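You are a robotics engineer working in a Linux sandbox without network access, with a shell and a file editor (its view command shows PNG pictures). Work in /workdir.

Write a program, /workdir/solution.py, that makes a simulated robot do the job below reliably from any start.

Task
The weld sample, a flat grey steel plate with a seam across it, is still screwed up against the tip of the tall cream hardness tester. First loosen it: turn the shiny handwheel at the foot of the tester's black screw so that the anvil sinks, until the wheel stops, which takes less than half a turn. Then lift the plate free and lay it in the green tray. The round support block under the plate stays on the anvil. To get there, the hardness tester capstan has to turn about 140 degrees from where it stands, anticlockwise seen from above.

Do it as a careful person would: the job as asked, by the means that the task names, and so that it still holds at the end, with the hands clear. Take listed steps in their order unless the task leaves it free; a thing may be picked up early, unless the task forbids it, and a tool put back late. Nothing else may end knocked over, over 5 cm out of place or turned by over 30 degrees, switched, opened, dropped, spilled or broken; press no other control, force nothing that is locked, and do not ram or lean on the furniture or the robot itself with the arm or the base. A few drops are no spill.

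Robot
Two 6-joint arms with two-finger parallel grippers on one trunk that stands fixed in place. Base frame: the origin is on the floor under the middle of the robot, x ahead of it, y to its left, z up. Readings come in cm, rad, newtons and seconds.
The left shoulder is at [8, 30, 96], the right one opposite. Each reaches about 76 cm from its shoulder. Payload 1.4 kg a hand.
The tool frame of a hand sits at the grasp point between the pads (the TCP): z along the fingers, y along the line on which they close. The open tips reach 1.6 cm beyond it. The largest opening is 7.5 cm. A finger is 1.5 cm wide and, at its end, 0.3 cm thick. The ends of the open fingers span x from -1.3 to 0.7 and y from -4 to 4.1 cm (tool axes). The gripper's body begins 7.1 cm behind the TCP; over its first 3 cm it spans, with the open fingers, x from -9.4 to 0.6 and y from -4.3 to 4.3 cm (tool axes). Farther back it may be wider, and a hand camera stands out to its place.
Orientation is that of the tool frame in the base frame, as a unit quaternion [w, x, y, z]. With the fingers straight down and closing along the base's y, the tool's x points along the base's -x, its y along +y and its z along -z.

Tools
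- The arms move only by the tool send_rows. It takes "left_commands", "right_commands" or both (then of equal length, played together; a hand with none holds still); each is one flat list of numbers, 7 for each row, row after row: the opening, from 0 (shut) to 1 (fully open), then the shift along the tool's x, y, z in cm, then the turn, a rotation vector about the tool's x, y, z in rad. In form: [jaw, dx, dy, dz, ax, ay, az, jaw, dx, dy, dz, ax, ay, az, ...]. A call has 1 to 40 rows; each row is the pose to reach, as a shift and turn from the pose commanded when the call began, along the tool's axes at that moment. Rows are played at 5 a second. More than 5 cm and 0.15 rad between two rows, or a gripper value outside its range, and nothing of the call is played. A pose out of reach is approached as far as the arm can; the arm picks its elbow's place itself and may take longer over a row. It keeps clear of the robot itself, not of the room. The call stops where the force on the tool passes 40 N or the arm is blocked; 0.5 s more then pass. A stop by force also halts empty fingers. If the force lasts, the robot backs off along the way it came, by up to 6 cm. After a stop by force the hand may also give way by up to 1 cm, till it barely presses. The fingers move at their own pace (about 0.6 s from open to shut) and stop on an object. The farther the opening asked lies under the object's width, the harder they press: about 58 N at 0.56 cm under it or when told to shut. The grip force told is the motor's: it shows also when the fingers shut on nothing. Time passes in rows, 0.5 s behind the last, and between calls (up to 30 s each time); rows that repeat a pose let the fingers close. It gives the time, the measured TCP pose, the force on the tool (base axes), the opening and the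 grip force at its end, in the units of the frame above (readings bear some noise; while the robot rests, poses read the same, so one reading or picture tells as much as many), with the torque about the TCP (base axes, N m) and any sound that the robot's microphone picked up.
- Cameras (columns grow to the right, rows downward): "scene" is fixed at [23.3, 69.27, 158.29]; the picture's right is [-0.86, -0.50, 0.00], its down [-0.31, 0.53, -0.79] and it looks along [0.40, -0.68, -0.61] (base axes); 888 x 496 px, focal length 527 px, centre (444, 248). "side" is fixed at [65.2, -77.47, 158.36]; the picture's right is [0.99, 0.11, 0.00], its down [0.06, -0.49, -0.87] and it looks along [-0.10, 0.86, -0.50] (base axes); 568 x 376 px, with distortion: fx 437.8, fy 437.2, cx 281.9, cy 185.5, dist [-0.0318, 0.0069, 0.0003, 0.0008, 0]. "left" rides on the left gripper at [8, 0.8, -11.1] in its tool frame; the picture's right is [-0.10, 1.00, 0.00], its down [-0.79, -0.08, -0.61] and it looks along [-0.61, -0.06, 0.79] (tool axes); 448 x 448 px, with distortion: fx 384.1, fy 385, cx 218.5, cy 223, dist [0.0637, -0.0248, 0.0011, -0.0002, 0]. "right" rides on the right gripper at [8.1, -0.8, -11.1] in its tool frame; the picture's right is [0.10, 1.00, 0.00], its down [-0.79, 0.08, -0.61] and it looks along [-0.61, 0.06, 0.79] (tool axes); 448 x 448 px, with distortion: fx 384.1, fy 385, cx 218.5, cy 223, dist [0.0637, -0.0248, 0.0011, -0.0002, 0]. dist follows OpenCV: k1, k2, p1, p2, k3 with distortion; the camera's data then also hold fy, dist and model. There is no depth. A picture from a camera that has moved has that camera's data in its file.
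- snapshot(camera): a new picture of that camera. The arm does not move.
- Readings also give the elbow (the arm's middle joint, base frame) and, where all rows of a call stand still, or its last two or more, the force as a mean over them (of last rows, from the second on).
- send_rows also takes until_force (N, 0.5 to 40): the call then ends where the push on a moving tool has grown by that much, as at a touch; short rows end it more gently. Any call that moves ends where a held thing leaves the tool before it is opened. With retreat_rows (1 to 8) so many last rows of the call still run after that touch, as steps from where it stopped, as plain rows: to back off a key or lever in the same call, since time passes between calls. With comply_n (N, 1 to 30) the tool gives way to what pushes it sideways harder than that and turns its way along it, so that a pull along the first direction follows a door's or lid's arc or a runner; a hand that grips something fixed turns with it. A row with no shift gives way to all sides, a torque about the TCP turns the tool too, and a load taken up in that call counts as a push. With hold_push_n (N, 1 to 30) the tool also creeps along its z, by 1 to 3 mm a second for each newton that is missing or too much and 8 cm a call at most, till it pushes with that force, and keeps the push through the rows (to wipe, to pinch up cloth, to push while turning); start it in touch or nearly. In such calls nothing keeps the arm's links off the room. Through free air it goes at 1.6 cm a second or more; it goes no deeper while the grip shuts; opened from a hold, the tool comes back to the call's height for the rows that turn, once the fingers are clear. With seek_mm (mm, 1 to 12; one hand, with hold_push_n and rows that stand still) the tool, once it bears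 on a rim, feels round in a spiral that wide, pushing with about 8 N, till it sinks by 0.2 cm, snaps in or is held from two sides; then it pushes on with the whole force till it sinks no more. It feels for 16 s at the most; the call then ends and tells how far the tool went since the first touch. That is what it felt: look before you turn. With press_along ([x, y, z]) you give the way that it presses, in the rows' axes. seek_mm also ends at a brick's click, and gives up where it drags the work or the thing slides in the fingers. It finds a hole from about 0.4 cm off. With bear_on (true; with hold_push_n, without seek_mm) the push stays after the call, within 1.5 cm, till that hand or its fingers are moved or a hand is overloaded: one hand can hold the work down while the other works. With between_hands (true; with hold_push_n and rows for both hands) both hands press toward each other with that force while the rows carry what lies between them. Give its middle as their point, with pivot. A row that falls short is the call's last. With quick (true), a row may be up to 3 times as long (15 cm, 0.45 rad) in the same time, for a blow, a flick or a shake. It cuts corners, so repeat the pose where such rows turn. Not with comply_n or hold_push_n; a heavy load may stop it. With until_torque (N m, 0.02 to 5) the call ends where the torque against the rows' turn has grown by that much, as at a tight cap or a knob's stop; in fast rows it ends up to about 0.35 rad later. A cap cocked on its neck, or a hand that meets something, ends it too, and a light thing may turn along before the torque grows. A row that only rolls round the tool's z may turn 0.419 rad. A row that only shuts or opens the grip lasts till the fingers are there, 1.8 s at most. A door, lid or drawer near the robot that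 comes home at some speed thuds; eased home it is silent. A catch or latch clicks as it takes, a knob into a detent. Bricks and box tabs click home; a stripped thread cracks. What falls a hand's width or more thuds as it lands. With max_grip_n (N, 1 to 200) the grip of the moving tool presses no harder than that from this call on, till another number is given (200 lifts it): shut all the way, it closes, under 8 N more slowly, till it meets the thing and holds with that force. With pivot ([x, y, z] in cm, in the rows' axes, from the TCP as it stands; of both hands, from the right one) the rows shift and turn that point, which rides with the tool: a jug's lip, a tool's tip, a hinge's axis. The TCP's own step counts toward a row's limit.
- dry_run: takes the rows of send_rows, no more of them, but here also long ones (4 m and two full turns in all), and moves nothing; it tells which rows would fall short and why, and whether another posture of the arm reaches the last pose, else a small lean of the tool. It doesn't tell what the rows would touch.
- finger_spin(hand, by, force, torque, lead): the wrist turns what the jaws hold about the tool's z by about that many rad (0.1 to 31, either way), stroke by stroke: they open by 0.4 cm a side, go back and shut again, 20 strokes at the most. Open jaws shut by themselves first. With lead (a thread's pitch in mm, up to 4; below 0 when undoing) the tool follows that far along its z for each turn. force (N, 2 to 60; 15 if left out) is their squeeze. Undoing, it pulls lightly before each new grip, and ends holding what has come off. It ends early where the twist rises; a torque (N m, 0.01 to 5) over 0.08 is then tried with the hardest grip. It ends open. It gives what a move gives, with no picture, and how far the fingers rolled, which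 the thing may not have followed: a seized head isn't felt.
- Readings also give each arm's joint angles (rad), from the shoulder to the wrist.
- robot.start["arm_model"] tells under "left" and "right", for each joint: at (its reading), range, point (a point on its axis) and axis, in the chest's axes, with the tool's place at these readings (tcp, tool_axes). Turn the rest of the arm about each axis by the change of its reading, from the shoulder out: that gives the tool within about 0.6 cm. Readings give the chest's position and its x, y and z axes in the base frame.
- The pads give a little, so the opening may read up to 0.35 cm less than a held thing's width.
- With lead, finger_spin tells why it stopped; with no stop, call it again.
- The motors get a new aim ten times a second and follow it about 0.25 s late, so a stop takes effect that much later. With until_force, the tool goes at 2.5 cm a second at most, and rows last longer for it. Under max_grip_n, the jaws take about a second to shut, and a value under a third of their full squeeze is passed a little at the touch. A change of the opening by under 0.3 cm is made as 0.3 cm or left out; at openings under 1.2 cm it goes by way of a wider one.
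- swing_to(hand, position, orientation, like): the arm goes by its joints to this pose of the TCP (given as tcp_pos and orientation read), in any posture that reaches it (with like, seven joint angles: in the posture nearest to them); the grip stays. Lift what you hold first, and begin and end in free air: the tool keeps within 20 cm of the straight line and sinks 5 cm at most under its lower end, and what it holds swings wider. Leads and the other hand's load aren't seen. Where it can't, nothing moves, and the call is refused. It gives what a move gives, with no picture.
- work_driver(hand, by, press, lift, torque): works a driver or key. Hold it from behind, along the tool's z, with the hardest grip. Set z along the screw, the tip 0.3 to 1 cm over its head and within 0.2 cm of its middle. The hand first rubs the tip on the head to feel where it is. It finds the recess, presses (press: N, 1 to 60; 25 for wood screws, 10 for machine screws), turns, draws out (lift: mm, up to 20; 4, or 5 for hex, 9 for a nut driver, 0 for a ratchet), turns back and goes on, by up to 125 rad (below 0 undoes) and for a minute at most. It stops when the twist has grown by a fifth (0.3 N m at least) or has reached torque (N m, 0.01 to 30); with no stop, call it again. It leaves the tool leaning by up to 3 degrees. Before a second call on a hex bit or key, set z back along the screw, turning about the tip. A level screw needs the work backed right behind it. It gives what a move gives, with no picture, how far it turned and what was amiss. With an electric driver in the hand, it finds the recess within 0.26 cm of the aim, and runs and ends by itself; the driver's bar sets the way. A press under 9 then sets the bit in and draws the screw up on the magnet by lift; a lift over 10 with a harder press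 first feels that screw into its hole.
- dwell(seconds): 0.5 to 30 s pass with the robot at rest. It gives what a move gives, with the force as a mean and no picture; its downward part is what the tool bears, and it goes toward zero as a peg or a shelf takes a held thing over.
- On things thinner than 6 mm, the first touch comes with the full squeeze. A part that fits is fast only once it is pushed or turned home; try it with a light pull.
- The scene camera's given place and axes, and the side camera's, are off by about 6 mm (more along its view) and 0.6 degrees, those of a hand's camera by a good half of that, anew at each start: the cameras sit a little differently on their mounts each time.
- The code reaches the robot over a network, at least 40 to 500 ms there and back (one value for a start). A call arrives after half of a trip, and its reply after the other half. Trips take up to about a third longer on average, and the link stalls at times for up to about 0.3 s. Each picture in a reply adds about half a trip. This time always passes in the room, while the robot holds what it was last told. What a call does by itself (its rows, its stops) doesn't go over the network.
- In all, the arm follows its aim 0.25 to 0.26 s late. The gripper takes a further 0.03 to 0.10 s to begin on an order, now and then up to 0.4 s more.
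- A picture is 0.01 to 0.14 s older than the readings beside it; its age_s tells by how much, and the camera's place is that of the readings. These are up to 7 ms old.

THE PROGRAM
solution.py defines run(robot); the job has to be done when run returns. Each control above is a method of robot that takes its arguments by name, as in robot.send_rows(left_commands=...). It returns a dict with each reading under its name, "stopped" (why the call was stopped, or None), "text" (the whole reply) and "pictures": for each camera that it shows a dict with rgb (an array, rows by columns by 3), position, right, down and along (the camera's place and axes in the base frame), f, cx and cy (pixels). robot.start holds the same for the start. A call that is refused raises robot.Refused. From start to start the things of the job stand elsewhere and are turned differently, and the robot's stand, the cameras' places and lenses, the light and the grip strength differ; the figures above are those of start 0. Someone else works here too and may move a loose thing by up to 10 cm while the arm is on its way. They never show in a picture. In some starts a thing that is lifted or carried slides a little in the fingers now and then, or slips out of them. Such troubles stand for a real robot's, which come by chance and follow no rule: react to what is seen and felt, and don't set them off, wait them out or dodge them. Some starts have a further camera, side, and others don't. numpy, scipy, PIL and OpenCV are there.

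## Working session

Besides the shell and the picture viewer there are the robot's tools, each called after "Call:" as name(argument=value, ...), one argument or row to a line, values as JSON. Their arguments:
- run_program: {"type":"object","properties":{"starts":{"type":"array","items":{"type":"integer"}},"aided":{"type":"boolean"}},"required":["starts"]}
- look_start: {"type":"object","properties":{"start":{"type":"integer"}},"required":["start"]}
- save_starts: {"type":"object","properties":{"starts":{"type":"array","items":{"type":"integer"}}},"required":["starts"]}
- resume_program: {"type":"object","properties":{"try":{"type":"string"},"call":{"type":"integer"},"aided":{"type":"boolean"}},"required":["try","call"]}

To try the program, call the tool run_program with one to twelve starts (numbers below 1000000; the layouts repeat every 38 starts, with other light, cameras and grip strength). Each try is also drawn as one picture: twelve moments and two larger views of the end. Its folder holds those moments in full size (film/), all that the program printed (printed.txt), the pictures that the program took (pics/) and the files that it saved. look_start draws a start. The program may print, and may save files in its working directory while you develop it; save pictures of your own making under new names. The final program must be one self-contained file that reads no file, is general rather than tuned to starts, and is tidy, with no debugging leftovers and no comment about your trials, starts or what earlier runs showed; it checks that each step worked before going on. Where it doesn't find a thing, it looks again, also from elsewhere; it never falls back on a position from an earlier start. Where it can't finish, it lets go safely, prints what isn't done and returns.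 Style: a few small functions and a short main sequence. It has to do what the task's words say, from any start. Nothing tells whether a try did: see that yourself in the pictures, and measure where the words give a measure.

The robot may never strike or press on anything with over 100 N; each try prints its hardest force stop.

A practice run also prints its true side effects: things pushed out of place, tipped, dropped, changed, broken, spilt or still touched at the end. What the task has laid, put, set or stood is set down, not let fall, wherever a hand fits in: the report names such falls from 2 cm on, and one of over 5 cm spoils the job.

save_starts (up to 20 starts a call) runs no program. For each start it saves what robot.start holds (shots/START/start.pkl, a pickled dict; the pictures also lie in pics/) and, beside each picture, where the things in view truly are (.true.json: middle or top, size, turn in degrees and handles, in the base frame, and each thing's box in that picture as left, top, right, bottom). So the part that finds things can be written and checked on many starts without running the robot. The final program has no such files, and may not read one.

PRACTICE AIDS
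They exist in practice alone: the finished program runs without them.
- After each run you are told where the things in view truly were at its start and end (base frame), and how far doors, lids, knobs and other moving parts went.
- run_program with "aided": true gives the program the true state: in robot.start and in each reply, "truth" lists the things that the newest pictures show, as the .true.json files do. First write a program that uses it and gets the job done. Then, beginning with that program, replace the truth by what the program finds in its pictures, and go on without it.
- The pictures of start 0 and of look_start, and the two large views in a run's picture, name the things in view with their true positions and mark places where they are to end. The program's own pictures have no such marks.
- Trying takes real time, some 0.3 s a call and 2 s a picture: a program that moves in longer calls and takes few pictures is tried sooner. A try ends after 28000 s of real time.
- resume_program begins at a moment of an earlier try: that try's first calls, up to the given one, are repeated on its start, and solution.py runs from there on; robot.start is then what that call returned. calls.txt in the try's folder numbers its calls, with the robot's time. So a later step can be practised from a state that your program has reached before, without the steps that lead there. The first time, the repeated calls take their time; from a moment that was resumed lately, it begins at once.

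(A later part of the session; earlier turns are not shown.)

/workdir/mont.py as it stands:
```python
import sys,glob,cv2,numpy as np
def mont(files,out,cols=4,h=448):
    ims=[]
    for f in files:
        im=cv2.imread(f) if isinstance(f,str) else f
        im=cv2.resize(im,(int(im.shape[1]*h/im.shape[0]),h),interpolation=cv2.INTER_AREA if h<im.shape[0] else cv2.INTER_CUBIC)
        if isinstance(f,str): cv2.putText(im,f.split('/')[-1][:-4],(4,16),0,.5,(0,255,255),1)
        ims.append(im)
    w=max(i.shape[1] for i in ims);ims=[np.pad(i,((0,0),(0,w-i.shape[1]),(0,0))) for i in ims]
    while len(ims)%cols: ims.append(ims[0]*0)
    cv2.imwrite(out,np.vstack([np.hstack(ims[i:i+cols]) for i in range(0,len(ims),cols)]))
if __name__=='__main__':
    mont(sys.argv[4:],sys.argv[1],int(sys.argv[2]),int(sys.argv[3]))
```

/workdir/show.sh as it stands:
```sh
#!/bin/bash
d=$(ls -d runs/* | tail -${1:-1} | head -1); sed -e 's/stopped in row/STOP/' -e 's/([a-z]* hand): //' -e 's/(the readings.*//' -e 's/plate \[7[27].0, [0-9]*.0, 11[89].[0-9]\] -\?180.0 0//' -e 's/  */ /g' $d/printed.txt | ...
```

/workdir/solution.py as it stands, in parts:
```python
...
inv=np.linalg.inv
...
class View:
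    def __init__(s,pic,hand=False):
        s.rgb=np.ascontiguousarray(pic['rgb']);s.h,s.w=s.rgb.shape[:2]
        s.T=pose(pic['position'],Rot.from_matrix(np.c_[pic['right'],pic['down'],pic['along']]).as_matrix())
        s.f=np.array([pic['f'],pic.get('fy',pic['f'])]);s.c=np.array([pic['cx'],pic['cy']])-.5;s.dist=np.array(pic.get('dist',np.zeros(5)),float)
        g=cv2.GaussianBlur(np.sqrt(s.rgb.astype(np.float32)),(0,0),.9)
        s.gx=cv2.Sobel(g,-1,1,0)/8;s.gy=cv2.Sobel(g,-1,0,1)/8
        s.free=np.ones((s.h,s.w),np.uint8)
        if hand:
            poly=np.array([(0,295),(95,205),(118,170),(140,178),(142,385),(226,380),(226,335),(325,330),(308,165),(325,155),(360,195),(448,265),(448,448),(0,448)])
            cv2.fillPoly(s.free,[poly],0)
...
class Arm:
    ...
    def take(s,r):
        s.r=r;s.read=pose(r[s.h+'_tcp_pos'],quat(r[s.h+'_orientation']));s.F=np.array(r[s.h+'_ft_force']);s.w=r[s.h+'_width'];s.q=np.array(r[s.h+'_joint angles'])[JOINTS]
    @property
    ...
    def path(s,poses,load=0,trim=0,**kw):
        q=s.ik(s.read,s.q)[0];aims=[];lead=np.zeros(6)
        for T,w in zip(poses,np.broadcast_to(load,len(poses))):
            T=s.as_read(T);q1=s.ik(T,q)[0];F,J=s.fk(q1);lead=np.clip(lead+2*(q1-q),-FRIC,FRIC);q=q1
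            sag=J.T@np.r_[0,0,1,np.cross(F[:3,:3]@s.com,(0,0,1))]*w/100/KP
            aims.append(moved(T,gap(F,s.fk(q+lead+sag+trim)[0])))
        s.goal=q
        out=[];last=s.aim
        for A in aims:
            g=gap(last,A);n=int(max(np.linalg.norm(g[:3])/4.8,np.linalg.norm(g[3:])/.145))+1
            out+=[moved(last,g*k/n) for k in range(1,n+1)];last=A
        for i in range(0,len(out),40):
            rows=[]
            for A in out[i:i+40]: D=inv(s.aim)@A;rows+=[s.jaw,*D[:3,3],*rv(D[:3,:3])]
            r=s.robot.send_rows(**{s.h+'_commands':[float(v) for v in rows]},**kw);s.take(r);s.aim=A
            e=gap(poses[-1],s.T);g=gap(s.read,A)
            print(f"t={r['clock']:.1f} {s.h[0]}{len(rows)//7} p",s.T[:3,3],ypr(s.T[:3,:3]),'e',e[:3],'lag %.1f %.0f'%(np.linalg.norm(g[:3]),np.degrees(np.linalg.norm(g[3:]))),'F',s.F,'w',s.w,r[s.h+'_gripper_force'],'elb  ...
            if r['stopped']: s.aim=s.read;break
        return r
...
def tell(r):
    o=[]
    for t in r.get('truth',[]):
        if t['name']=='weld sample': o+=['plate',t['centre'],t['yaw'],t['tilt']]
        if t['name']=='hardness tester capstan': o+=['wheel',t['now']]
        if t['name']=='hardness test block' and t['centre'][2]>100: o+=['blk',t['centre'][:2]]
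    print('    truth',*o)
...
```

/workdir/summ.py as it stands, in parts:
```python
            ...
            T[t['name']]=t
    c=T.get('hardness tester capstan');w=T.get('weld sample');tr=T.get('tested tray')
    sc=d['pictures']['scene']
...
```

View /workdir/v/a.png

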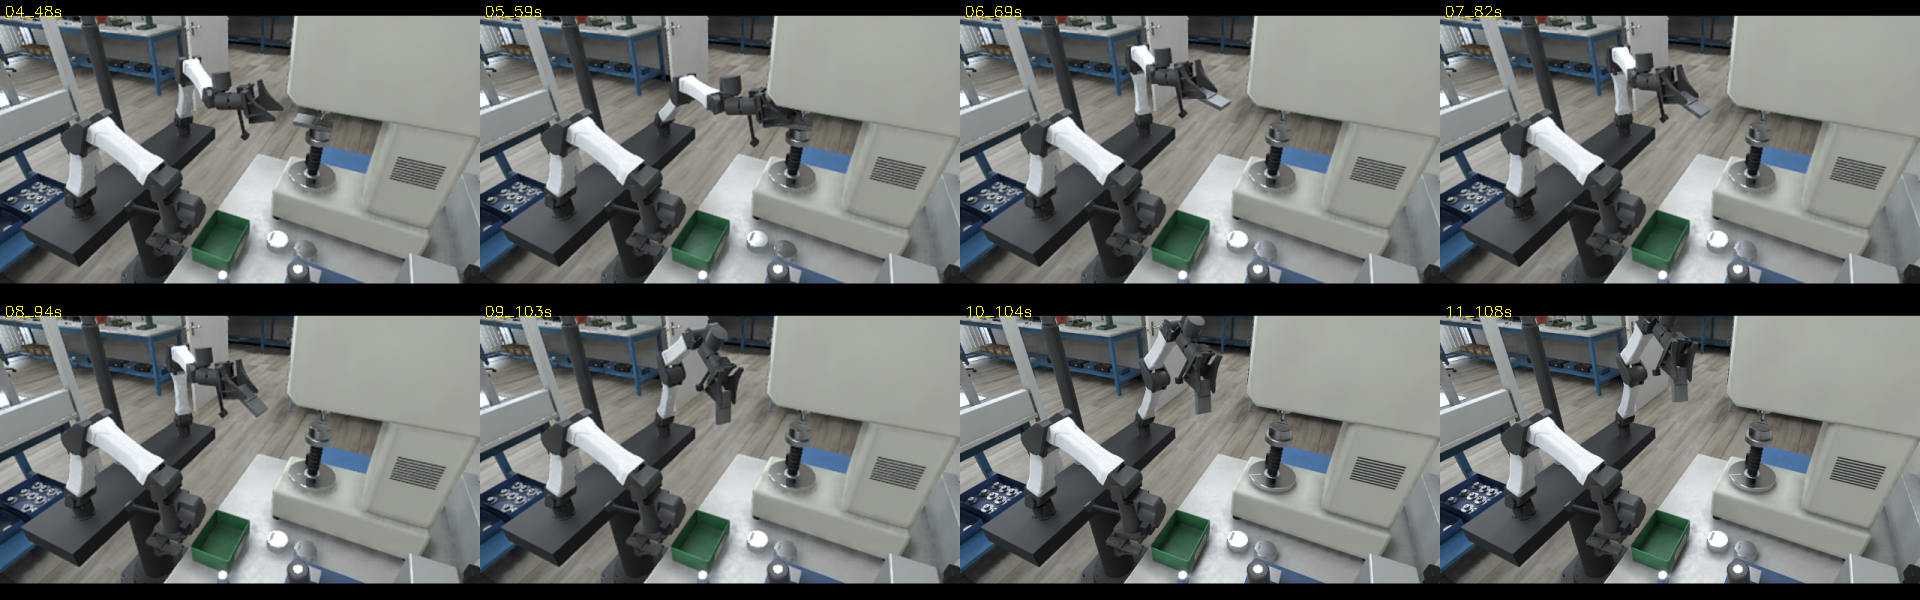

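```bash
cd /workdir
cat > a_geom.py <<'E'
"""Loosen the hardness tester's handwheel, take out the weld sample and lay it in the green tray.

The left hand turns the wheel by its peg and draws the plate out with level fingers, which alone reach that far.
Level fingers do not fit into the tray, so the plate is set down on the bench and taken again from above.
The joints are soft and have play: before each touch the hand's camera measures where the hand truly is.
Lengths are in cm, poses are 4x4 matrices in the base frame; yaw, pitch, roll and peg angles are in degrees.
"""
from itertools import product

import cv2
import numpy as np
from numpy.linalg import inv, norm
from scipy.spatial.transform import Rotation

BENCH = 86.0            # height of the bench top
TURN = 140              # turn of the wheel down to its stop
SINK = 0.39             # the anvil sinks by this much over that turn
PEG_RADIUS = 5.5        # distance of the wheel's peg from the screw's axis
PLATE_WEIGHT = 8.1      # N
PLATE_WIDTH = 6.0
FULL_OPENING = 7.5


class Unfinished(Exception):
    """A step did not work and cannot be made up for."""


# ---------------------------------------------------------------- poses

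def rotation(vector):
    return cv2.Rodrigues(np.asarray(vector, float))[0]


def rotvec(R):
    return Rotation.from_matrix(R).as_rotvec()


def pose(p=(0, 0, 0), R=np.eye(3)):
    T = np.eye(4)
    T[:3, :3], T[:3, 3] = R, p
    return T


def shift(x=0, y=0, z=0):
    return pose((x, y, z))


def flat(x, y, z, yaw=0):
    return pose((x, y, z), rotation([0, 0, np.radians(yaw)]))


def tool(p, yaw, pitch, roll=0):
    """Hand at p whose fingers point along yaw, pitch below the horizon."""
    return pose(p, Rotation.from_euler('ZYZ', [yaw, pitch + 90, roll], degrees=True).as_matrix())


def heading(vector):
    return np.degrees(np.arctan2(vector[1], vector[0]))


def at(T, points):
    return np.asarray(points, float) @ T[:3, :3].T + T[:3, 3]


def gap(A, B):
    """Shift and rotation vector that lead from A to B."""
    return np.r_[B[:3, 3] - A[:3, 3], rotvec(B[:3, :3] @ A[:3, :3].T)]


def moved(T, step):
    return pose(T[:3, 3] + step[:3], rotation(step[3:]) @ T[:3, :3])


def turned_about(point, R):
    return pose(point - R @ point, R)


def line(A, B, step=2.5, turn=0.1):
    g = gap(A, B)
    n = int(max(norm(g[:3]) / step, norm(g[3:]) / turn)) + 1
    return [moved(A, g * k / n) for k in range(1, n + 1)]


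E
cat > b_vision.py <<'E'
# ---------------------------------------------------------------- shapes of the things

def segment(a, b):
    """Points along a straight edge, each with the edge's direction."""
    a, b = np.array(a, float), np.array(b, float)
    n = max(2, int(norm(b - a) / 0.4))
    return np.c_[a + np.outer((np.arange(n) + 0.5) / n, b - a), np.tile((b - a) / norm(b - a), (n, 1))]


class Box:
    def __init__(self, low, high):
        self.low, self.high = np.array(low, float), np.array(high, float)
        self.corners = np.array(list(product(*zip(low, high))), float)
        self.all_edges = np.vstack([segment(a, b) for a, b in product(self.corners, self.corners)
                                    if (a < b).sum() == 1 and (a <= b).all()])

    def edges(self, eye):
        return self.all_edges

    def hides(self, points, eye):
        rays = points - eye + 1e-9
        a, b = (self.low + 0.03 - eye) / rays, (self.high - 0.03 - eye) / rays
        return np.maximum(np.minimum(a, b).max(1), 0) < np.minimum(np.maximum(a, b).min(1), 1)


class Cylinder:
    def __init__(self, radius, bottom, top, axis=(0, 0), rims=True):
        self.radius, self.bottom, self.top, self.axis, self.rims = radius, bottom, top, np.array(axis, float), rims

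    def edges(self, eye):
        to_eye = eye[:2] - self.axis
        a = np.radians(heading(to_eye)) + np.arccos(min(1, self.radius / norm(to_eye))) * np.array([-1, 1])
        found = [segment([*p, self.bottom], [*p, self.top]) for p in self.axis + self.radius * np.c_[np.cos(a), np.sin(a)]]
        a = np.linspace(0, 2 * np.pi, int(14 * self.radius), endpoint=False)
        ring = self.axis + self.radius * np.c_[np.cos(a), np.sin(a)]
        found += [np.c_[ring, z + 0 * a, -np.sin(a), np.cos(a), 0 * a] for z in (self.bottom, self.top) if self.rims]
        return np.vstack(found)

    def hides(self, points, eye):
        rays, e = points - eye + 1e-9, eye[:2] - self.axis
        A, B = (rays[:, :2] ** 2).sum(1), rays[:, :2] @ e
        root = np.sqrt(np.maximum(B * B - A * (e @ e - (self.radius - 0.03) ** 2), 0))
        a, b = (self.bottom + 0.03 - eye[2]) / rays[:, 2], (self.top - 0.03 - eye[2]) / rays[:, 2]
        enter, leave = np.maximum((-B - root) / A, np.minimum(a, b)), np.minimum((-B + root) / A, np.maximum(a, b))
        return np.maximum(enter, 0) < np.minimum(leave, 1)


class Shape:
    """Parts whose edges are looked for, and covers that only hide them."""

    def __init__(self, parts, middle, covers=()):
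        self.parts, self.middle, self.covers = parts, middle, list(covers)

    def outline(self, view, T):
        """Visible edge points of the shape at T: in its own frame, in the picture, and the edges' normals there."""
        eye = at(inv(T), view.T[:3, 3])
        edges = np.vstack([part.edges(eye) for part in self.parts])
        for part in self.parts + self.covers:
            edges = edges[~part.hides(edges[:, :3], eye)]
        pixels = view.project(at(T, edges[:, :3]))
        along = view.project(at(T, edges[:, :3] + 0.01 * edges[:, 3:])) - pixels
        return edges[:, :3], pixels, along[:, ::-1] * [-1, 1] / (norm(along, axis=1, keepdims=True) + 1e-9)


def peg_at(angle, z=0):
    return at(flat(0, 0, z, angle), [PEG_RADIUS, 0, 0])


def peg_shape(angle):
    return Cylinder(0.65, 100.8, 105.05, peg_at(angle)[:2])


def tester_shape(sink=0.0, angle=None):
    """Wheel, screw, anvil, block, plate and tip, about the screw's axis; heights count from the floor."""
    parts = [Cylinder(7.5, 99, 100.8), Cylinder(1.65, 101.8, 113.4 - sink, rims=False),
             Cylinder(4, 113.4 - sink, 115.4 - sink), Cylinder(3.2, 115.4 - sink, 118.4 - sink),
             Box((-7.7, -3, 118.4 - sink), (3.3, 3, 120 - sink)),
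             Cylinder(0.53, 120.8, 123.5, rims=False), Cylinder(2, 123.5, 127.1)]
    housing = [Box((-10.2, -10.5, BENCH), (30, 10.5, 98.4)), Box((-6, -8, 127.2), (30, 8, 160))]
    return Shape(parts + ([] if angle is None else [peg_shape(angle)]), (0, 0, 112), housing)


PLATE = Shape([Box((-5.5, -3, 0), (5.5, 3, 1.6))], (0, 0, 0.8))


# ---------------------------------------------------------------- pictures

class View:
    """A picture with its camera's pose T; `free` marks the pixels that count."""

    def __init__(self, picture):
        self.rgb = np.ascontiguousarray(picture['rgb'])
        self.height, self.width = self.rgb.shape[:2]
        self.T = camera_pose(picture)
        self.focal = np.array([picture['f'], picture.get('fy', picture['f'])])
        self.centre = np.array([picture['cx'], picture['cy']]) - 0.5
        self.k1, self.k2 = picture.get('dist', (0, 0))[:2]
        smooth = cv2.GaussianBlur(np.sqrt(self.rgb.astype(np.float32)), (0, 0), 0.9)
        self.slopes = cv2.Sobel(smooth, -1, 1, 0) / 8, cv2.Sobel(smooth, -1, 0, 1) / 8
        self.free = np.ones((self.height, self.width), np.uint8)

    def project(self, points):
        local = (points - self.T[:3, 3]) @ self.T[:3, :3]
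        n = local[..., :2] / np.maximum(local[..., 2:], 1e-3)
        r2 = np.minimum((n * n).sum(-1, keepdims=True), 2)
        return n * (1 + self.k1 * r2 + self.k2 * r2 * r2) * self.focal + self.centre

    def ray(self, pixel):
        return self.T[:3, :3] @ np.r_[(pixel - self.centre) / self.focal, 1]

    def silhouette(self, points):
        mask = np.zeros_like(self.free)
        cv2.fillConvexPoly(mask, cv2.convexHull(np.clip(self.project(points), -3000, 3000).round().astype(np.int32)), 1)
        return mask

    def blank(self, points, margin=8):
        self.free[cv2.dilate(self.silhouette(points), np.ones((2 * margin + 1,) * 2, np.uint8)) > 0] = 0

    def sees(self, pixels):
        u, v = np.moveaxis(np.clip(pixels, 0, [self.width - 1, self.height - 1]).round().astype(int), -1, 0)
        return (u > 1) & (v > 1) & (u < self.width - 2) & (v < self.height - 2) & (self.free[v, u] > 0)

    def across(self, pixels, normals, offsets):
        """Strength of the edges that run the right way, at offsets along each pixel's normal."""
        spots = (pixels[:, None] + offsets[:, None] * normals[:, None]).astype(np.float32)
        gx, gy = (cv2.remap(slope, spots, None, cv2.INTER_LINEAR) for slope in self.slopes)
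        nx, ny = normals[:, None, :1], normals[:, None, 1:]
        return np.maximum(norm(gx * nx + gy * ny, axis=-1) - norm(gy * nx - gx * ny, axis=-1), 0) * self.sees(spots)

    def edge_maps(self, reach):
        """For twelve directions, how much more of an edge each pixel is than its surroundings; padded for slide()."""
        gx, gy = self.slopes
        maps = []
        for a in np.arange(12) * np.pi / 12:
            c, s = np.cos(a), np.sin(a)
            edge = norm(c * gx + s * gy, axis=-1) - 2 * norm(c * gy - s * gx, axis=-1)
            edge = np.clip(edge / 0.35, 0, 1).astype(np.float32) * self.free
            edge = cv2.GaussianBlur(cv2.dilate(edge, np.ones((3, 3), np.uint8)), (0, 0), 1.5)
            maps.append(np.pad(edge - cv2.blur(edge, (25, 25)), 2 * reach))
        return maps


def camera_pose(picture):
    axes = np.c_[picture['right'], picture['down'], picture['along']]
    return pose(picture['position'], Rotation.from_matrix(axes).as_matrix())


def slide(maps, pixels, normals, reach):
    """Best score of an outline moved by up to `reach` pixels each way, and that move."""
    size = 2 * reach + 1
    scores = np.zeros((size, size), np.float32)
    directions = np.round(np.arctan2(normals[:, 1], normals[:, 0]) / np.pi * 12).astype(int) % 12
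    for (u, v), k in zip(pixels.round().astype(int) + reach, directions):
        if 0 <= u <= maps[k].shape[1] - size and 0 <= v <= maps[k].shape[0] - size:
            scores += maps[k][v:v + size, u:u + size]
    return scores.max(), np.array(np.unravel_index(scores.argmax(), scores.shape))[::-1] - reach


def refine(view, shape, T, prior, spread):
    """Pull the shape's outline onto the picture's edges. Returns the pose, the points that match, and their share."""
    stiffness = np.diag(1 / np.square(spread))
    for reach in (10, 8, 6, 4, 3, 3, 2, 2):
        points, pixels, normals = shape.outline(view, T)
        seen = view.sees(pixels)
        points, pixels, normals = points[seen], pixels[seen], normals[seen]
        if len(points) < 15:
            return T, 0, 0
        offsets = np.arange(-reach, reach + 0.1, 0.5)
        edge = view.across(pixels, normals, offsets)
        before, here, after = edge[:, :-2], edge[:, 1:-1], edge[:, 2:]
        peaks = here * ((here >= after) & (here > before))
        best = np.arange(len(points)), (np.minimum(peaks, 0.6) * np.exp(-(offsets[1:-1] / reach) ** 2)).argmax(1)
        trust = np.clip(peaks[best] / 0.25, 0, 1) ** 2
        bend = np.minimum(before - 2 * here + after, -1e-6)
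        miss = offsets[1:-1][best[1]] + np.clip(0.25 * (before - after) / bend, -0.5, 0.5)[best]
        middle = shift(*shape.middle)

        def nudged(step):
            return moved(T @ middle, step) @ inv(middle)

        J = np.stack([((view.project(at(nudged(d), points)) - pixels) * normals).sum(1) / 1e-4 for d in np.eye(6) * 1e-4], 1)
        step = np.zeros(6)
        for _ in range(4):
            w = 0.3 * trust / (1 + ((miss - J @ step) / (0.25 * reach)) ** 2) ** 2
            step = np.linalg.solve(J.T @ (J * w[:, None]) + stiffness, J.T @ (w * miss) + stiffness @ gap(T @ middle, prior @ middle))
        T = nudged(step)
    matched = (trust * (np.abs(miss - J @ step) < 1)).sum()
    return T, matched, matched / len(points)


def fit(view, shape, guesses, reach=80):
    """Pose of a shape in a hand camera's picture, which may be some cm and degrees off. Returns it and the matched share."""
    maps, eye, trials = view.edge_maps(reach), view.T[:3, 3], []
    for guess, spin, scale in product(guesses, (-0.1, -0.05, 0, 0.05, 0.1), (0.9, 0.95, 1, 1.05, 1.1)):
        sight = at(guess, shape.middle) - eye
        T = pose(sight * (scale - 1)) @ turned_about(eye, rotation(spin * sight / norm(sight))) @ guess
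        _, pixels, normals = shape.outline(view, T)
        score, move = slide(maps, pixels, normals, reach)
        if score > 0 and view.sees(pixels + move).any():
            spot = pixels[view.sees(pixels + move)].mean(0)
            a, b = view.ray(spot), view.ray(spot + move)
            trials.append((score, turned_about(eye, rotation(np.cross(a, b) / norm(a) / norm(b))) @ T, guess))
    trials = [(guesses[0], guesses[0])] + [trial[1:] for trial in sorted(trials, key=lambda trial: -trial[0])[:4]]
    T, _, share = max((refine(view, shape, T, guess, [3, 3, 3, 0.06, 0.06, 0.08]) for T, guess in trials), key=lambda r: r[1])
    return T, share


E
cat > c_arm.py <<'E'
# ---------------------------------------------------------------- arms

class Arm:
    """One arm. `read` is the tool's pose as the motors tell it, `T` as it truly is, `aim` as last commanded."""

    JOINTS = [0, 1, 3, 4, 5, 6]
    STIFFNESS = np.array([80, 80, 80, 10, 10, 10])                      # N m / rad
    FRICTION = np.array([0.007, 0.012, 0.012, 0.008, 0.008, 0.008])     # rad by which a joint trails
    WRIST = shift(-4.4, 0, -24)                                         # most of the play lies here

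    def __init__(self, robot, side):
        self.robot, self.side, start = robot, side, robot.start
        model = start['arm_model'][side]
        self.zero, self.limits, self.points, axes = (np.array(model[k])[self.JOINTS] for k in ('at', 'range', 'point', 'axis'))
        self.axes = axes / norm(axes, axis=1, keepdims=True)
        self.chest = pose(start['chest position'], np.array(start['chest axes']).T)
        self.tcp = pose(model['tcp'], Rotation.from_matrix(np.array(model['tool_axes']).T).as_matrix())
        self.take(start)
        self.aim = self.home = self.read
        self.mount = inv(self.read) @ camera_pose(start['pictures'][side])
        self.opening, self.error = FULL_OPENING, np.zeros(6)

    def take(self, reply):
        orientation = Rotation.from_quat(np.roll(reply[self.side + '_orientation'], -1))
        self.read = pose(reply[self.side + '_tcp_pos'], orientation.as_matrix())
        self.width = reply[self.side + '_width']
        self.joints = np.array(reply[self.side + '_joint angles'])[self.JOINTS]

    @property
    def T(self):
        return moved(self.read @ self.WRIST, self.error) @ inv(self.WRIST)

    def forward(self, joints):
        """Tool pose and Jacobian."""
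        T, axes, points = self.chest, [], []
        for axis, point, turn in zip(self.axes, self.points, joints - self.zero):
            axes.append(T[:3, :3] @ axis)
            points.append(at(T, point))
            T = T @ turned_about(point, rotation(axis * turn))
        T = T @ self.tcp
        return T, np.c_[np.cross(axes, T[:3, 3] - points), axes].T

    def inverse(self, T, joints):
        """Joint angles for a pose as read, and how far they miss it."""
        weights = np.array([1, 1, 1, 20, 20, 20])
        for _ in range(30):
            reached, J = self.forward(joints)
            miss, J = gap(reached, T) * weights, J * weights[:, None]
            if norm(miss) < 0.02:
                break
            step = np.linalg.solve(J.T @ J + np.eye(6), J.T @ miss)
            joints = np.clip(joints + step * min(1, 0.5 / np.abs(step).max()), *self.limits.T)
        return joints, norm(miss)

    def as_read(self, T):
        return moved(T @ self.WRIST, -self.error) @ inv(self.WRIST)

    def slack(self, T):
        """Bend left in the elbow at this pose (rad); below about 0.45 the arm is too near its full stretch."""
        joints, miss = self.inverse(self.as_read(T), self.zero)
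        return joints[2] - 0.24 if miss < 0.1 else -miss

    def azimuth(self, point):
        return heading(point - at(self.chest, self.points[0]))

    def follow(self, poses, load=0.0, trim=0.0, **options):
        """Go through true poses, leading the joints by their friction and by their sag under a load (N).

        Returns why the move was stopped, or None.
        """
        joints, lead, aims = self.inverse(self.read, self.joints)[0], 0, [self.aim]
        for T, weight in zip(poses, np.broadcast_to(load, len(poses))):
            last, joints = joints, self.inverse(self.as_read(T), joints)[0]
            lead = np.clip(lead + 2 * (joints - last), -self.FRICTION, self.FRICTION)
            reached, J = self.forward(joints)
            sag = J[2] * weight / 100 / self.STIFFNESS
            aims += line(aims[-1], moved(self.as_read(T), gap(reached, self.forward(joints + lead + sag + trim)[0])), 4.8, 0.145)
        for first in range(1, len(aims), 40):
            batch = aims[first:first + 40]
            rows = [[self.opening / FULL_OPENING, *gap(np.eye(4), inv(self.aim) @ aim)] for aim in batch]
            reply = self.robot.send_rows(**{self.side + '_commands': np.ravel(rows).tolist()}, **options)
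            self.take(reply)
            self.aim = self.read if reply['stopped'] else batch[-1]
            if reply['stopped']:
                return reply['stopped']

    def go(self, *targets, step=2.5, **options):
        corners = [self.T, *targets]
        return self.follow([T for A, B in zip(corners, targets) for T in line(A, B, step)], **options)

    def settle(self, T, step=2.5, load=0.0, tolerance=0.25):
        """Go to T and take out what the joints' friction leaves."""
        self.go(T, step=step, load=load)
        trim = 0
        for _ in range(3):
            if norm(gap(self.T, T)[:3]) < tolerance:
                break
            trim = trim + 0.7 * (self.inverse(self.as_read(T), self.joints)[0] - self.inverse(self.read, self.joints)[0])
            self.follow([T], load, trim)

    def grip(self, opening):
        self.opening = opening
        self.take(self.robot.send_rows(**{self.side + '_commands': [opening / FULL_OPENING] + [0.0] * 6}))

    def view(self):
        """Picture of the hand's camera with the fingers left out."""
        view = View(self.robot.snapshot(camera=self.side)['pictures'][self.side])
        self.read = view.T @ inv(self.mount)
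        view.T = self.T @ self.mount
        finger = np.array([(0.5, 0, 1.7), (0.5, 0.4, 1.7), (-0.9, 0, 1.7), (0.7, 2.2, -4), (0.7, 2.5, -6.5), (0.7, 0, -6.5),
                           (-9.4, 0, -6.5)]) + [0, self.width / 2, 0]
        for part in finger, finger * [1, -1, 1], Box((-9, -4.5, -8), (0.7, 4.5, -5.8)).corners:
            view.blank(at(self.T, part))
        return view

    def correct(self, seen, true):
        """A thing that lies at `true` was seen at `seen`: put the difference down to the arm."""
        self.error = gap(self.read @ self.WRIST, true @ inv(seen) @ self.T @ self.WRIST)


E
cat > dbg.py <<'E'


import pickle
np.set_printoptions(precision=1,suppress=True,linewidth=200)
LOG=[]
def ypr(R):
    e=Rotation.from_matrix(R[:3,:3]).as_euler('ZYZ',degrees=True);e[1]-=90;return e.round()
def draw(view,shape,T,k=1):
    im=view.rgb[...,::-1].copy();im[view.free==0]=im[view.free==0]//2+[40,0,0]
    im=cv2.resize(im,None,fx=k,fy=k,interpolation=cv2.INTER_CUBIC)
    P,uv,n=shape.outline(view,T)
    for q in uv[view.sees(uv)]: cv2.circle(im,tuple(np.round(q*k+(k-1)/2).astype(int)),1,(0,0,255),-1)
    return im
def truth(r,name):
    for t in r.get('truth',[]):
        if t['name']==name: return t
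def tell(r):
    o=[]
    for t in r.get('truth',[]):
        if t['name']=='weld sample': o+=['plate',t['centre'],t['yaw'],t['tilt']]
        if t['name']=='hardness tester capstan': o+=['peg',round(270-t['now'],1)]
        if t['name']=='tested tray': o+=['tray',t['centre'][:2],t['yaw']]
    if o: print('    truth',*o)
class Spy:
    def __init__(s,robot): s.robot=robot;s.start=robot.start;s.Refused=robot.Refused;s.last=robot.start;s.n=0
    def send_rows(s,**k): s.n+=1;s.last=s.robot.send_rows(**k);s.rows=max(len(v) for n,v in k.items() if n.endswith('commands'))//7;return s.last
    def snapshot(s,**k): s.n+=1;s.shot=s.robot.snapshot(**k);return s.shot
def snap(robot,cam='scene'):
    r=robot.snapshot(camera=cam);tell(r);return r
_follow,_grip,_view,_fit,_correct=Arm.follow,Arm.grip,Arm.view,fit,Arm.correct
def d_follow(s,poses,*a,**k):
    st=_follow(s,poses,*a,**k);r=s.robot.last;g=gap(s.read,s.aim)
    snd=[l[:60] for l in r['text'].split('\n') if not l.startswith(('left','right','chest','clock','truth','stop'))]
    print(f"#{s.robot.n} {s.side[0]}{s.robot.rows}",s.T[:3,3],ypr(s.T),'e',gap(poses[-1],s.T)[:3],'lag %.1f'%norm(g[:3]),'F',np.array(r[s.side+'_ft_force']).round(),'w',s.width,'sl %.2f'%(s.joints[2]-.24),(st or '').replace('stopped in row','STOP').replace(' hand)',')')[:72],*snd)
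    return st
def d_grip(s,w):
    _grip(s,w);r=s.robot.last;print(f"#{s.robot.n} grip",w,s.width,r[s.side+'_gripper_force'],(r['stopped'] or '')[:80])
def d_view(s):
    v=_view(s);v.reply=s.robot.shot;v.n=s.robot.n;return v
def d_fit(view,shape,guesses,**k):
    T,f=_fit(view,shape,guesses,**k);m=shift(*shape.middle);g=gap(guesses[0]@m,T@m);n=getattr(view,'n',0)
    print(f'#{n} fit %.2f'%f,g[:3],np.degrees(g[3:]))
    cv2.imwrite(f'fit{n:03d}_{len(LOG)}.png',draw(view,shape,T))
    if hasattr(view,'reply'):
        LOG.append(dict(n=n,reply=view.reply,cam=view.T,free=np.packbits(view.free),guesses=guesses,T=T,share=f,parts=len(shape.parts)));pickle.dump(LOG,open('log.pkl','wb'))
    return T,f
Arm.follow,Arm.grip,Arm.view,fit=d_follow,d_grip,d_view,d_fit
E
cat > x1.py <<'E'
def align(arm,shape,T):
    seen,f=fit(arm.view(),shape,[T]);arm.correct(seen,T)
def level(T,z): return flat(*T[:2,3],z,heading(T[:3,0]))
def ease(A,B,n): return [moved(A,gap(A,B)*(.5-.5*np.cos(np.pi*k/n))) for k in range(1,n+1)]
def run(robot):
    robot=Spy(robot);L=Arm(robot,'left');Rr=Arm(robot,'right')
    piv=np.array(truth(robot.start,'hardness tester capstan')['pivot'])*[1,1,0];T0=pose(piv)
    az=L.azimuth(piv+[0,-3,0]);a0=129.6
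    L.go(tool([40,28,106],0,70),tool(piv+(-24,3,112),az/2,35));align(L,tester_shape(0,a0),T0)
    S=lambda a:tool(piv+peg_at(a,103),az,8,-35)@shift(-.6,-3.75,0)
    side=lambda d:pose(at(flat(0,0,0,az),[0,d,0]))
    L.go(side(2)@S(a0)@shift(z=-6));align(L,tester_shape(0,a0),T0)
    L.settle(side(2)@S(a0),step=1.5,tolerance=.5)
    L.follow(line(L.T,side(.65)@S(a0),.5)+[side(.65)@S(a) for a in np.linspace(a0,225,20)[1:]]);snap(robot)
    L.go(side(1.5)@L.T,side(1.5)@L.T@shift(z=-6));r=snap(robot)
    a=270-truth(r,'hardness tester capstan')['now']
    P=lambda a:tool(piv+peg_at(a,103.4),az,8,-35)@shift(.3,0,-2.1)
    L.go(P(a)@shift(z=-4));align(L,tester_shape(.26,a),T0)
    L.grip(1.25);L.settle(P(a)@shift(z=-1.5));L.view()
    L.follow(line(L.T,P(a),.5)+[P(b) for b in np.linspace(a,255,8)[1:]]);snap(robot);L.view()
    L.follow([P(260)]+[shift(x)@P(270) for x in np.arange(-.4,2.1,.4)],until_force=25);snap(robot);L.view()
    L.go(L.T@shift(z=-6),shift(-3,0,3)@L.T@shift(z=-6));L.grip(7.5);sh=tester_shape(.39,270);align(L,sh,T0);snap(robot)
    for x in np.arange(-3,-5.6,-.5):
        g=tool(piv+(x,0,118.9),0,-12)
        if L.slack(g)>.5: break
    L.go(tool(piv+(-19,0,114),az/2,5),tool(piv+(-15,0,118.9),0,-12));align(L,sh,T0)
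    L.settle(tool(piv+(-10.5,0,118.9),0,-12));align(L,sh,T0)
    L.settle(tool(piv+(-10.5,0,118.9),0,-12),tolerance=.15)
    L.settle(g,step=1);snap(robot)
    L.grip(0);snap(robot)
    hold=inv(flat(piv[0]-2.2,piv[1],118.0))@g;edge=piv[0]-28.2
    spot=flat(edge+5.5,piv[1]-8,BENCH);g=L.T
    A=shift(-15,0,.3)@g;B=shift(3,0,7)@spot@hold;C=shift(z=-1)@spot@hold
    tip=lambda T,d:T@pose(R=rotation([0,np.radians(d),0]))
    P=[g]*2+ease(g,A,11)+ease(A,tip(B,5),14)+ease(tip(B,5),tip(C,10),8)+[tip(C,10)]*3
    L.follow(P,[3.5,7]+[8.5]*33+[6,4,2]);snap(robot);L.view()
    L.follow([L.T]*2);snap(robot)
    L.grip(7.5);snap(robot)
    L.go(shift(-2,0,5)@L.T,shift(-10,0,12)@L.T,shift(z=12)@L.home);r=snap(robot)
    t=truth(r,'weld sample');plate=flat(*t['centre'][:2],BENCH,(t['yaw']+90)%180-90)
    t=truth(r,'tested tray');tray=flat(*t['centre'][:2],BENCH+.4,(t['yaw']+90)%180-90)
    G=lambda P,th:P@tool((0,0,.9),0,th)@shift(.3,0,-.8)
    opts=[(min(Rr.slack(G(plate,th)),Rr.slack(G(tray@flat(0,0,0,f),th))),th,f) for th in (75,70,65,60,55,50,45) for f in (0,180)];print(np.array(opts).T)
    s,th,f=next(o for o in opts if o[0]>.5);tray=tray@flat(0,0,0,f)
    Rr.go(shift(z=12)@Rr.T,G(plate,th)@shift(z=-10));align(Rr,PLATE,plate)
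    Rr.settle(G(plate,th)@shift(z=-3.5));align(Rr,PLATE,plate)
    Rr.settle(G(plate,th)@shift(z=-3.5),tolerance=.15)
    Rr.go(shift(z=-.7)@G(plate,th),step=.6);snap(robot);Rr.view()
    Rr.grip(0);snap(robot)
    g=G(plate,th);P=ease(g,shift(-3,0,11)@g,10)
    Rr.follow([g]+P,[4]+[8.1]*10);snap(robot);Rr.view()
    H=G(tray,th)
    Rr.go(H@shift(z=-13),load=8.1);snap(robot);Rr.view()
    Rr.settle(shift(z=8)@H,load=8.1,tolerance=.5);snap(robot);Rr.view()
    P=line(Rr.T,shift(z=-.7)@H,.6)
    Rr.follow(P+P[-1:]*3,[8.1]*len(P)+[5,2,0]);snap(robot);Rr.view()
    Rr.grip(6.5);snap(robot)
    Rr.go(shift(z=9)@Rr.T,step=1);Rr.grip(7.5);Rr.go(H@shift(z=-14));Rr.view();snap(robot)
E
cat > build.sh <<'E'
#!/bin/bash
cat a_geom.py b_vision.py c_arm.py $(ls d_find.py e_steps.py 2>/dev/null) "$@" > solution.py
E
chmod +x build.sh; ./build.sh dbg.py x1.py; python3 -c "exec(open('solution.py').read())"
```

```text
(no output)
```

Call:
run_program(
  starts=[11],
  aided=true,
)

```text
start 11: the program ran to its end; ended at 107 s after 89 calls; force stops 0; side effects: tested tray was pushed out of place; picture: runs/011_start11/film.png
truly, at the start (base frame, cm): hardness tester capstan middle [74.1, 5.1, 100.2], turned to 140.4 degrees (shut 0.0, open 1260.0); weld sample middle [72.0, 5.0, 119.2], turned -180.0 degrees; tested tray inside top [55.1, -22.4, 86.4], turned 91.0 degrees; tested tray middle [55.1, -22.4, 89.0], turned 91.0 degrees; spring plunger middle [61.5, -34.0, 87.8], turned -90.0 degrees; blue plunger pin middle [61.5, -34.0, 90.4], slid to -0.0 (shut 0.0, open 1.8); spring plunger middle [61.5, -41.0, 87.8], turned -90.0 degrees; red plunger pin middle [61.5, -41.0, 90.4], slid to -0.0 (shut 0.0, open 1.8); spring plunger middle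 [61.5, -48.0, 87.8], turned -90.0 degrees; hardness test block middle [70.0, -15.0, 87.5], turned -90.0 degrees; hardness test block middle [78.5, -15.0, 87.5], turned -90.0 degrees; spring tester power button middle [78.4, -42.8, 107.5], slid to -0.0 (shut 0.0, open 0.3)
truly, at the end (base frame, cm): hardness tester capstan middle [74.2, 4.9, 100.2], turned to -0.0 degrees (shut 0.0, open 1260.0); weld sample middle [57.6, -15.1, 87.2], turned -107.0 degrees; tested tray inside top [56.6, -16.6, 86.4], turned 74.0 degrees; tested tray middle [56.6, -16.6, 89.0], turned 74.0 degrees; hardness test block middle [70.0, -15.0, 87.5], turned -90.0 degrees; hardness test block middle [78.5, -15.0, 87.5], turned -90.0 degrees; hardness tester anvil middle [74.2, 5.0, 107.9], slid to -0.0 (shut 0.0, open 3.5); blue plunger pin middle [61.5, -34.0, 90.4], slid to -0.0 (shut 0.0, open 1.8); spring plunger middle [61.5, -34.0, 87.8], turned -90.0 degrees; hardness test block middle [74.2, 5.0, 116.5], turned -180.0 degrees; red plunger pin middle [61.5, -41.0, 90.4], slid to -0.0 (shut 0.0, open 1.8); hardness tester indenter middle [74.2, 5.0, 122.4], slid to -0.0 (shut 0.0, open 0.6); spring plunger middle [61.5, -41.0, 87.8], turned -90.0 degrees; spring tester power button middle [78.4, -42.8, 107.5], slid to -0.0 (shut 0.0, open 0.3); hardness tester start button middle [64.6, 1.5, 135.2], slid to -0.0 (shut 0.0, open 0.3); spring plunger middle [61.5, -48.0, 87.8], turned -90.0 degrees
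truly, parts that move: hardness tester capstan turns from 0 (shut) to 1260 (open) degrees: 140.4 at the start, -0 to 140.4 on the way, -0 at the end; blue plunger pin slides from 0 (shut) to 18 (open) mm: -0 at the start, -0 to -0 on the way, -0 at the end; red plunger pin slides from 0 (shut) to 18 (open) mm: -0 at the start, -0 to -0 on the way, -0 at the end; spring tester power button slides from 0 (shut) to 3 (open) mm: -0 at the start, -0 to -0 on the way, -0 at the end; hardness tester anvil slides from 0 (shut) to 35 (open) mm: 3.9 at the start, -0 to 3.9 on the way, -0 at the end; hardness tester indenter slides from 0 (shut) to 6 (open) mm: -0 at the start, -0 to -0 on the way, -0 at the end; hardness tester power button slides from 0 (shut) to 3 (open) mm: -0 at the start, -0 to -0 on the way, -0 at the end; hardness tester start button slides from 0 (shut) to 3 (open) mm: -0 at the start, -0 to -0 on the way, -0 at the end
65.   60.   60.   55.   55.   50.   50.   45.   45. ]
 [  0.  180.    0.  180.    0.  180.    0.  180.    0.  180.    0.  180.    0.  180. ]]
#55 r18 [50.7 -1.7 95.8] [-0. 54.  1.] e [0.2 0.4 0.2] lag 0.4 F [5. 3. 2.] w 7.49 sl 0.78 
#56 fit 0.84 [ 0.3  0.6 -0.6] [ 2.5  0.8 -2.2]
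#57 r3 [54.4 -2.2 90.4] [-0. 55.  1.] e [ 0.1 -0.   0.2] lag 0.5 F [-3. -2.  2.] w 7.49 sl 0.71 
#58 fit 0.77 [ 0.2 -0.3 -0. ] [ 0.4 -0.3 -0.2]
#59 r1 [54.2 -2.4 89.7] [-2. 56. -0.] e [-0.1 -0.3 -0.5] lag 0.8 F [-2. -1. -1.] w 7.49 sl 0.74 
#60 r1 [54.5 -1.8 90.8] [-0. 54.  1.] e [0.2 0.3 0.6] lag 0.9 F [10.  6.  2.] w 7.49 sl 0.71 
#61 r1 [54.2 -2.4 89.9] [-2. 55. -0.] e [-0.1 -0.2 -0.3] lag 0.4 F [5. 4. 0.] w 7.49 sl 0.74 
#62 r1 [54.2 -1.9 90.5] [-1. 55. -0.] e [-0.1  0.2  0.2] lag 0.2 F [ 0. -1. -2.] w 7.49 sl 0.72 
#63 r8 [56.1 -1.9 88.2] [ 0. 55.  1.] e [-0.2  0.3  1.5] lag 1.9 F [-10.  -4.   4.] w 7.49 sl 0.66 
    truth peg 270.0 plate [57.0, -2.2, 86.8] 179.0 0 tray [55.1, -22.4] 91.0
#66 grip 0 5.97 51.1 
    truth peg 270.0 plate [57.1, -2.1, 86.8] 179.0 0 tray [55.1, -22.4] 91.0
#68 r11 [53.4 -2.  99.6] [ 0. 54.  2.] e [0.1 0.2 1.2] lag 4.0 F [ -5.  -5. -10.] w 5.97 sl 0.34 
    truth peg 270.0 plate [54.3, -2.0, 97.9] 179.0 1 tray [55.1, -22.4] 91.0
#71 r17 [ 54.8 -25.8  99.4] [73. 54. -3.] e [-0.4  4.8  1. ] lag 5.3 F [-3.  0. -8.] w 5.97 sl 0.17 
    truth peg 270.0 plate [56.2, -24.9, 98.4] -105.0 3 tray [55.1, -22.4] 91.0
#74 r4 [ 56.  -17.3  97.7] [74. 52. -1.] e [0.9 5.8 1.9] lag 4.6 F [ 1.  0. -6.] w 5.97 sl 0.30 
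#75 r2 [ 53.5 -20.2  93.9] [85. 52.  1.] e [-1.6  2.9 -1.9] lag 6.3 F [12.  0. -4.] w 5.97 sl 0.58 
#76 r3 [ 54.  -23.   95.4] [ 70.  60. -24.] e [-1.1  0.1 -0.3] lag 6.5 F [12. -0. -4.] w 5.97 sl 0.80 
#77 r2 [ 49.6 -21.2  92.9] [ 66.  54. -30.] e [-5.5  1.9 -2.9] lag 6.9 F [11. -1. -5.] w 5.97 sl 1.37 
    truth peg 270.0 plate [51.2, -20.7, 91.4] -90.0 19 tray [52.6, -22.2] 91.0
#80 r18 [ 55.7 -17.1  89. ] [76. 52.  1.] e [0.6 6.1 1.9] lag 6.5 F [-3.  1.  5.] w 5.97 sl 0.78 
    truth peg 270.0 plate [57.1, -16.1, 87.7] -105.0 5 tray [55.9, -17.7] 76.0
#83 grip 6.5 6.46 0.1 
    truth peg 270.0 plate [57.2, -16.1, 87.2] -104.0 0 tray [56.4, -17.8] 77.0
#85 r11 [ 58.7 -11.7  99.1] [61. 48.  4.] e [2.8 5.2 1.3] lag 6.0 F [ 2. -0.  1.] w 6.46 sl 0.15 
#86 grip 7.5 7.45 0.1 
#87 r9 [ 59.  -11.4  99.3] [60. 48.  6.] e [ 3.8 19.7  0. ] lag 20.3 F [-4. -1.  0.] w 7.45 sl 0.07 
    truth peg 270.0 plate [57.6, -15.1, 87.2] -107.0 0 tray [56.6, -16.6] 74.0
```

```bash
cd /workdir && ./show.sh | head -58 | cut -c1-130; python3 mont.py v/a.png 6 320 runs/011_start11/fit*.png $(ls runs/011_start11/pics/*{left,right}.png | grep -v 000_ | sort | tail -12)
```

```text
#1 l18 [ 50.1 7.8 112. ] [-11. 35. 0.] e [-0.1 -0.2 0. ] lag 0.5 F [-4. 3. -2.] w 7.49 sl 0.98 
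#2 fit 0.67 [ 0.4 -0.3 3.7] [-3.1 -4.4 2.6]
#3 l9 [ 65.1 10.8 106.2] [-22. 8. -35.] e [-0.1 0.1 -0.2] lag 0.8 F [-0. -1. 3.] w 7.49 sl 1.34 
#4 fit 0.55 [-0.3 0.1 0.4] [ 0.1 -0.9 -1.1]
#5 l4 [ 70.6 8.3 105.9] [-23. 8. -35.] e [-0.1 -0.1 0.3] lag 0.8 F [-13. 4. -2.] w 7.49 sl 0.98 
#6 l22 [ 70. 2.6 105.3] [-16. 13. -33.] e [ 0.2 3.5 -0.3] lag 3.9 F [-22. 14. 0.] w 7.49 sl 0.78 
 truth peg 167.8 tray [55.1, -22.4] 91.0
#8 l5 [ 64.8 5.4 106.4] [-15. 13. -32.] e [-0.2 -0.1 -0.2] lag 0.6 F [ 9. -5. 2.] w 7.49 sl 1.18 
 truth peg 167.8 tray [55.1, -22.4] 91.0
#10 l2 [ 63.2 8.6 103.6] [-22. 9. -35.] e [ 0.1 0.3 -0.4] lag 0.8 F [ 7. -3. -0.] w 7.49 sl 1.48 
#11 fit 0.64 [ 0.1 -0.3 0.6] [ 0.2 -2.9 -0.1]
#12 grip 1.25 1.29 0.1 
#13 l2 [ 65.3 7.3 103.9] [-22. 8. -35.] e [-0.1 -0.1 0.3] lag 0.5 F [-12. 4. -1.] w 1.29 sl 1.36 
#14 l1 [ 65.4 7.5 103.9] [-22. 8. -36.] e [-0. 0.2 0.3] lag 0.9 F [-5. 1. 1.] w 1.29 sl 1.35 
#15 l1 [ 65.3 7.2 103.9] [-22. 8. -35.] e [-0.1 -0.2 0.2] lag 1.2 F [-6. 3. 2.] w 1.29 sl 1.35 
#16 l1 [ 65.4 7.6 103.9] [-22. 8. -35.] e [-0. 0.2 0.2] lag 1.3 F [-10. 4. 1.] w 1.29 sl 1.35 
#18 l11 [ 70.3 -0.2 103.9] [-23. 8. -35.] e [-0.4 -0.5 0.5] lag 1.1 F [-18. 9. -1.] w 1.29 sl 0.83 
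 truth peg 270.0 tray [55.1, -22.4] 91.0
#21 l8 [ 70.2 0.1 103.4] [-25. 12. -35.] e [-4. -0.1 -0.1] lag 0.0 F [0. 0. 0.] w 1.29 sl 0.74 STOP 4 (left): the force on the too
 truth peg 270.0 tray [55.1, -22.4] 91.0
#24 l5 [ 62.1 2.4 107.8] [-24. 11. -35.] e [ 0.1 -0.1 -0.1] lag 0.5 F [10. -2. 1.] w 1.29 sl 1.26 
#25 grip 7.5 7.45 0.1 
#26 fit 0.58 [-0.2 -0. -0.6] [-0.8 3.2 -0.8]
 truth peg 270.0 tray [55.1, -22.4] 91.0
#28 l10 [ 58.9 5. 119.1] [ 1. -13. -0.] e [-0.3 0. 0.2] lag 0.6 F [-4. 4. -0.] w 7.45 sl 1.34 
#29 fit 0.67 [-0. -0.2 0.1] [-1.4 1.1 0. ]
#30 l2 [ 63.6 5.3 119.4] [ 1. -14. -1.] e [-0.1 0.3 0.5] lag 1.0 F [ 1. -1. -1.] w 7.45 sl 1.09 
#31 l1 [ 63.5 4.9 119.1] [ 0. -13. -0.] e [-0.2 -0.1 0.2] lag 1.0 F [-5. 4. -3.] w 7.45 sl 1.08 
#32 l1 [ 63.7 5.1 119.2] [ -0. -12. -0.] e [-0. 0.1 0.3] lag 0.8 F [ 2. -2. 1.] w 7.45 sl 1.07 
#33 l1 [ 63.6 5. 119. ] [ 1. -12. -0.] e [-0.1 -0. 0.1] lag 1.5 F [1. 1. 2.] w 7.45 sl 1.07 
#34 fit 0.61 [-0.2 0.1 0.1] [0.3 0. 0.1]
#35 l1 [ 63.7 5. 118.3] [ 0. -13. 0.] e [ 0. 0. -0.6] lag 1.0 F [ 2. -1. -2.] w 7.45 sl 1.11 
#36 l1 [ 63.8 5.1 119.1] [ 1. -13. -1.] e [0.1 0.1 0.2] lag 1.0 F [-3. 1. -3.] w 7.45 sl 1.07 
#37 l1 [ 63.6 5.1 119.1] [ 0. -13. 0.] e [-0.1 0.1 0.2] lag 0.4 F [ 1. -1. -1.] w 7.45 sl 1.08 
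#38 l1 [ 63.6 4.9 118.8] [ -0. -12. -0.] e [-0.1 -0.1 -0.1] lag 0.3 F [-7. 5. -5.] w 7.45 sl 1.08 
#39 l8 [ 71. 5.5 119.5] [ 1. -14. -1.] e [-0.2 0.5 0.6] lag 1.2 F [-11. 6. -4.] w 7.45 sl 0.55 
#40 l1 [ 71.1 4.9 119.2] [ 0. -13. -0.] e [-0.1 -0.1 0.3] lag 1.5 F [-10. 7. -4.] w 7.45 sl 0.50 
#41 l1 [ 71.3 5.2 118.7] [ 0. -12. 0.] e [ 0.1 0.2 -0.2] lag 0.6 F [12. -7. 5.] w 7.45 sl 0.51 
#42 l1 [ 71.1 4.8 118.9] [ -0. -12. 0.] e [-0.1 -0.2 -0. ] lag 0.5 F [ 7. -3. 1.] w 7.45 sl 0.50 
 truth peg 270.0 tray [55.1, -22.4] 91.0
#44 grip 0 5.97 51.1 
 truth peg 270.0 tray [55.1, -22.4] 91.0
#46 l39 [54.3 -3.2 96.7] [ 0. -10. -2.] e [ 3.6 -0.2 10.8] lag 10.7 F [-6. 7. -3.] w 5.97 sl 1.60 
 truth peg 270.0 plate [55.4, -3.0, 96.2] 180.0 3 tray [55.1, -22.4] 91.0
#49 l4 [ 56.1 -2.1 100.3] [ 1. -7. 5.] e [1.8 1. 3.5] lag 0.0 F [ 1. -2. -6.] w 5.74 sl 1.52 STOP 4 (left): the arm was blocked; t
 truth peg 270.0 plate [56.9, -2.1, 99.0] -179.0 7 tray [55.1, -22.4] 91.0
#51 grip 7.5 7.45 0.0 
 truth peg 270.0 plate [57.0, -2.2, 86.8] 179.0 0 tray [55.1, -22.4] 91.0
#53 l27 [40.8 30.1 99.8] [-41. 79. -40.] e [ 1. -0.1 -0.6] lag 0.9 F [ 0. -2. -0.] w 7.45 sl 1.09 
 truth peg 270.0 plate [57.0, -2.2, 86.8] 179.0 0 tray [55.1, -22.4] 91.0
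[[ -4.2 -4.2 -2.8 -2.8 -5. -0.7 -6.2 0.4 -3.9 0.6 -9. 0.6 -11.3 0.6]
 [ 75. 75. 70. 70. 65. 65. 60. 60. 55. 55. 50. 50. 45. 45. ]
 [ 0. 180. 0. 180. 0. 180. 0. 180. 0. 180. 0. 180. 0. 180. ]]
#55 r18 [50.7 -1.7 95.8] [-0. 54. 1.] e [0.2 0.4 0.2] lag 0.4 F [5. 3. 2.] w 7.49 sl 0.78 
#56 fit 0.84 [ 0.3 0.6 -0.6] [ 2.5 0.8 -2.2]
#57 r3 [54.4 -2.2 90.4] [-0. 55. 1.] e [ 0.1 -0. 0.2] lag 0.5 F [-3. -2. 2.] w 7.49 sl 0.71 
#58 fit 0.77 [ 0.2 -0.3 -0. ] [ 0.4 -0.3 -0.2]
#59 r1 [54.2 -2.4 89.7] [-2. 56. -0.] e [-0.1 -0.3 -0.5] lag 0.8 F [-2. -1. -1.] w 7.49 sl 0.74 
```

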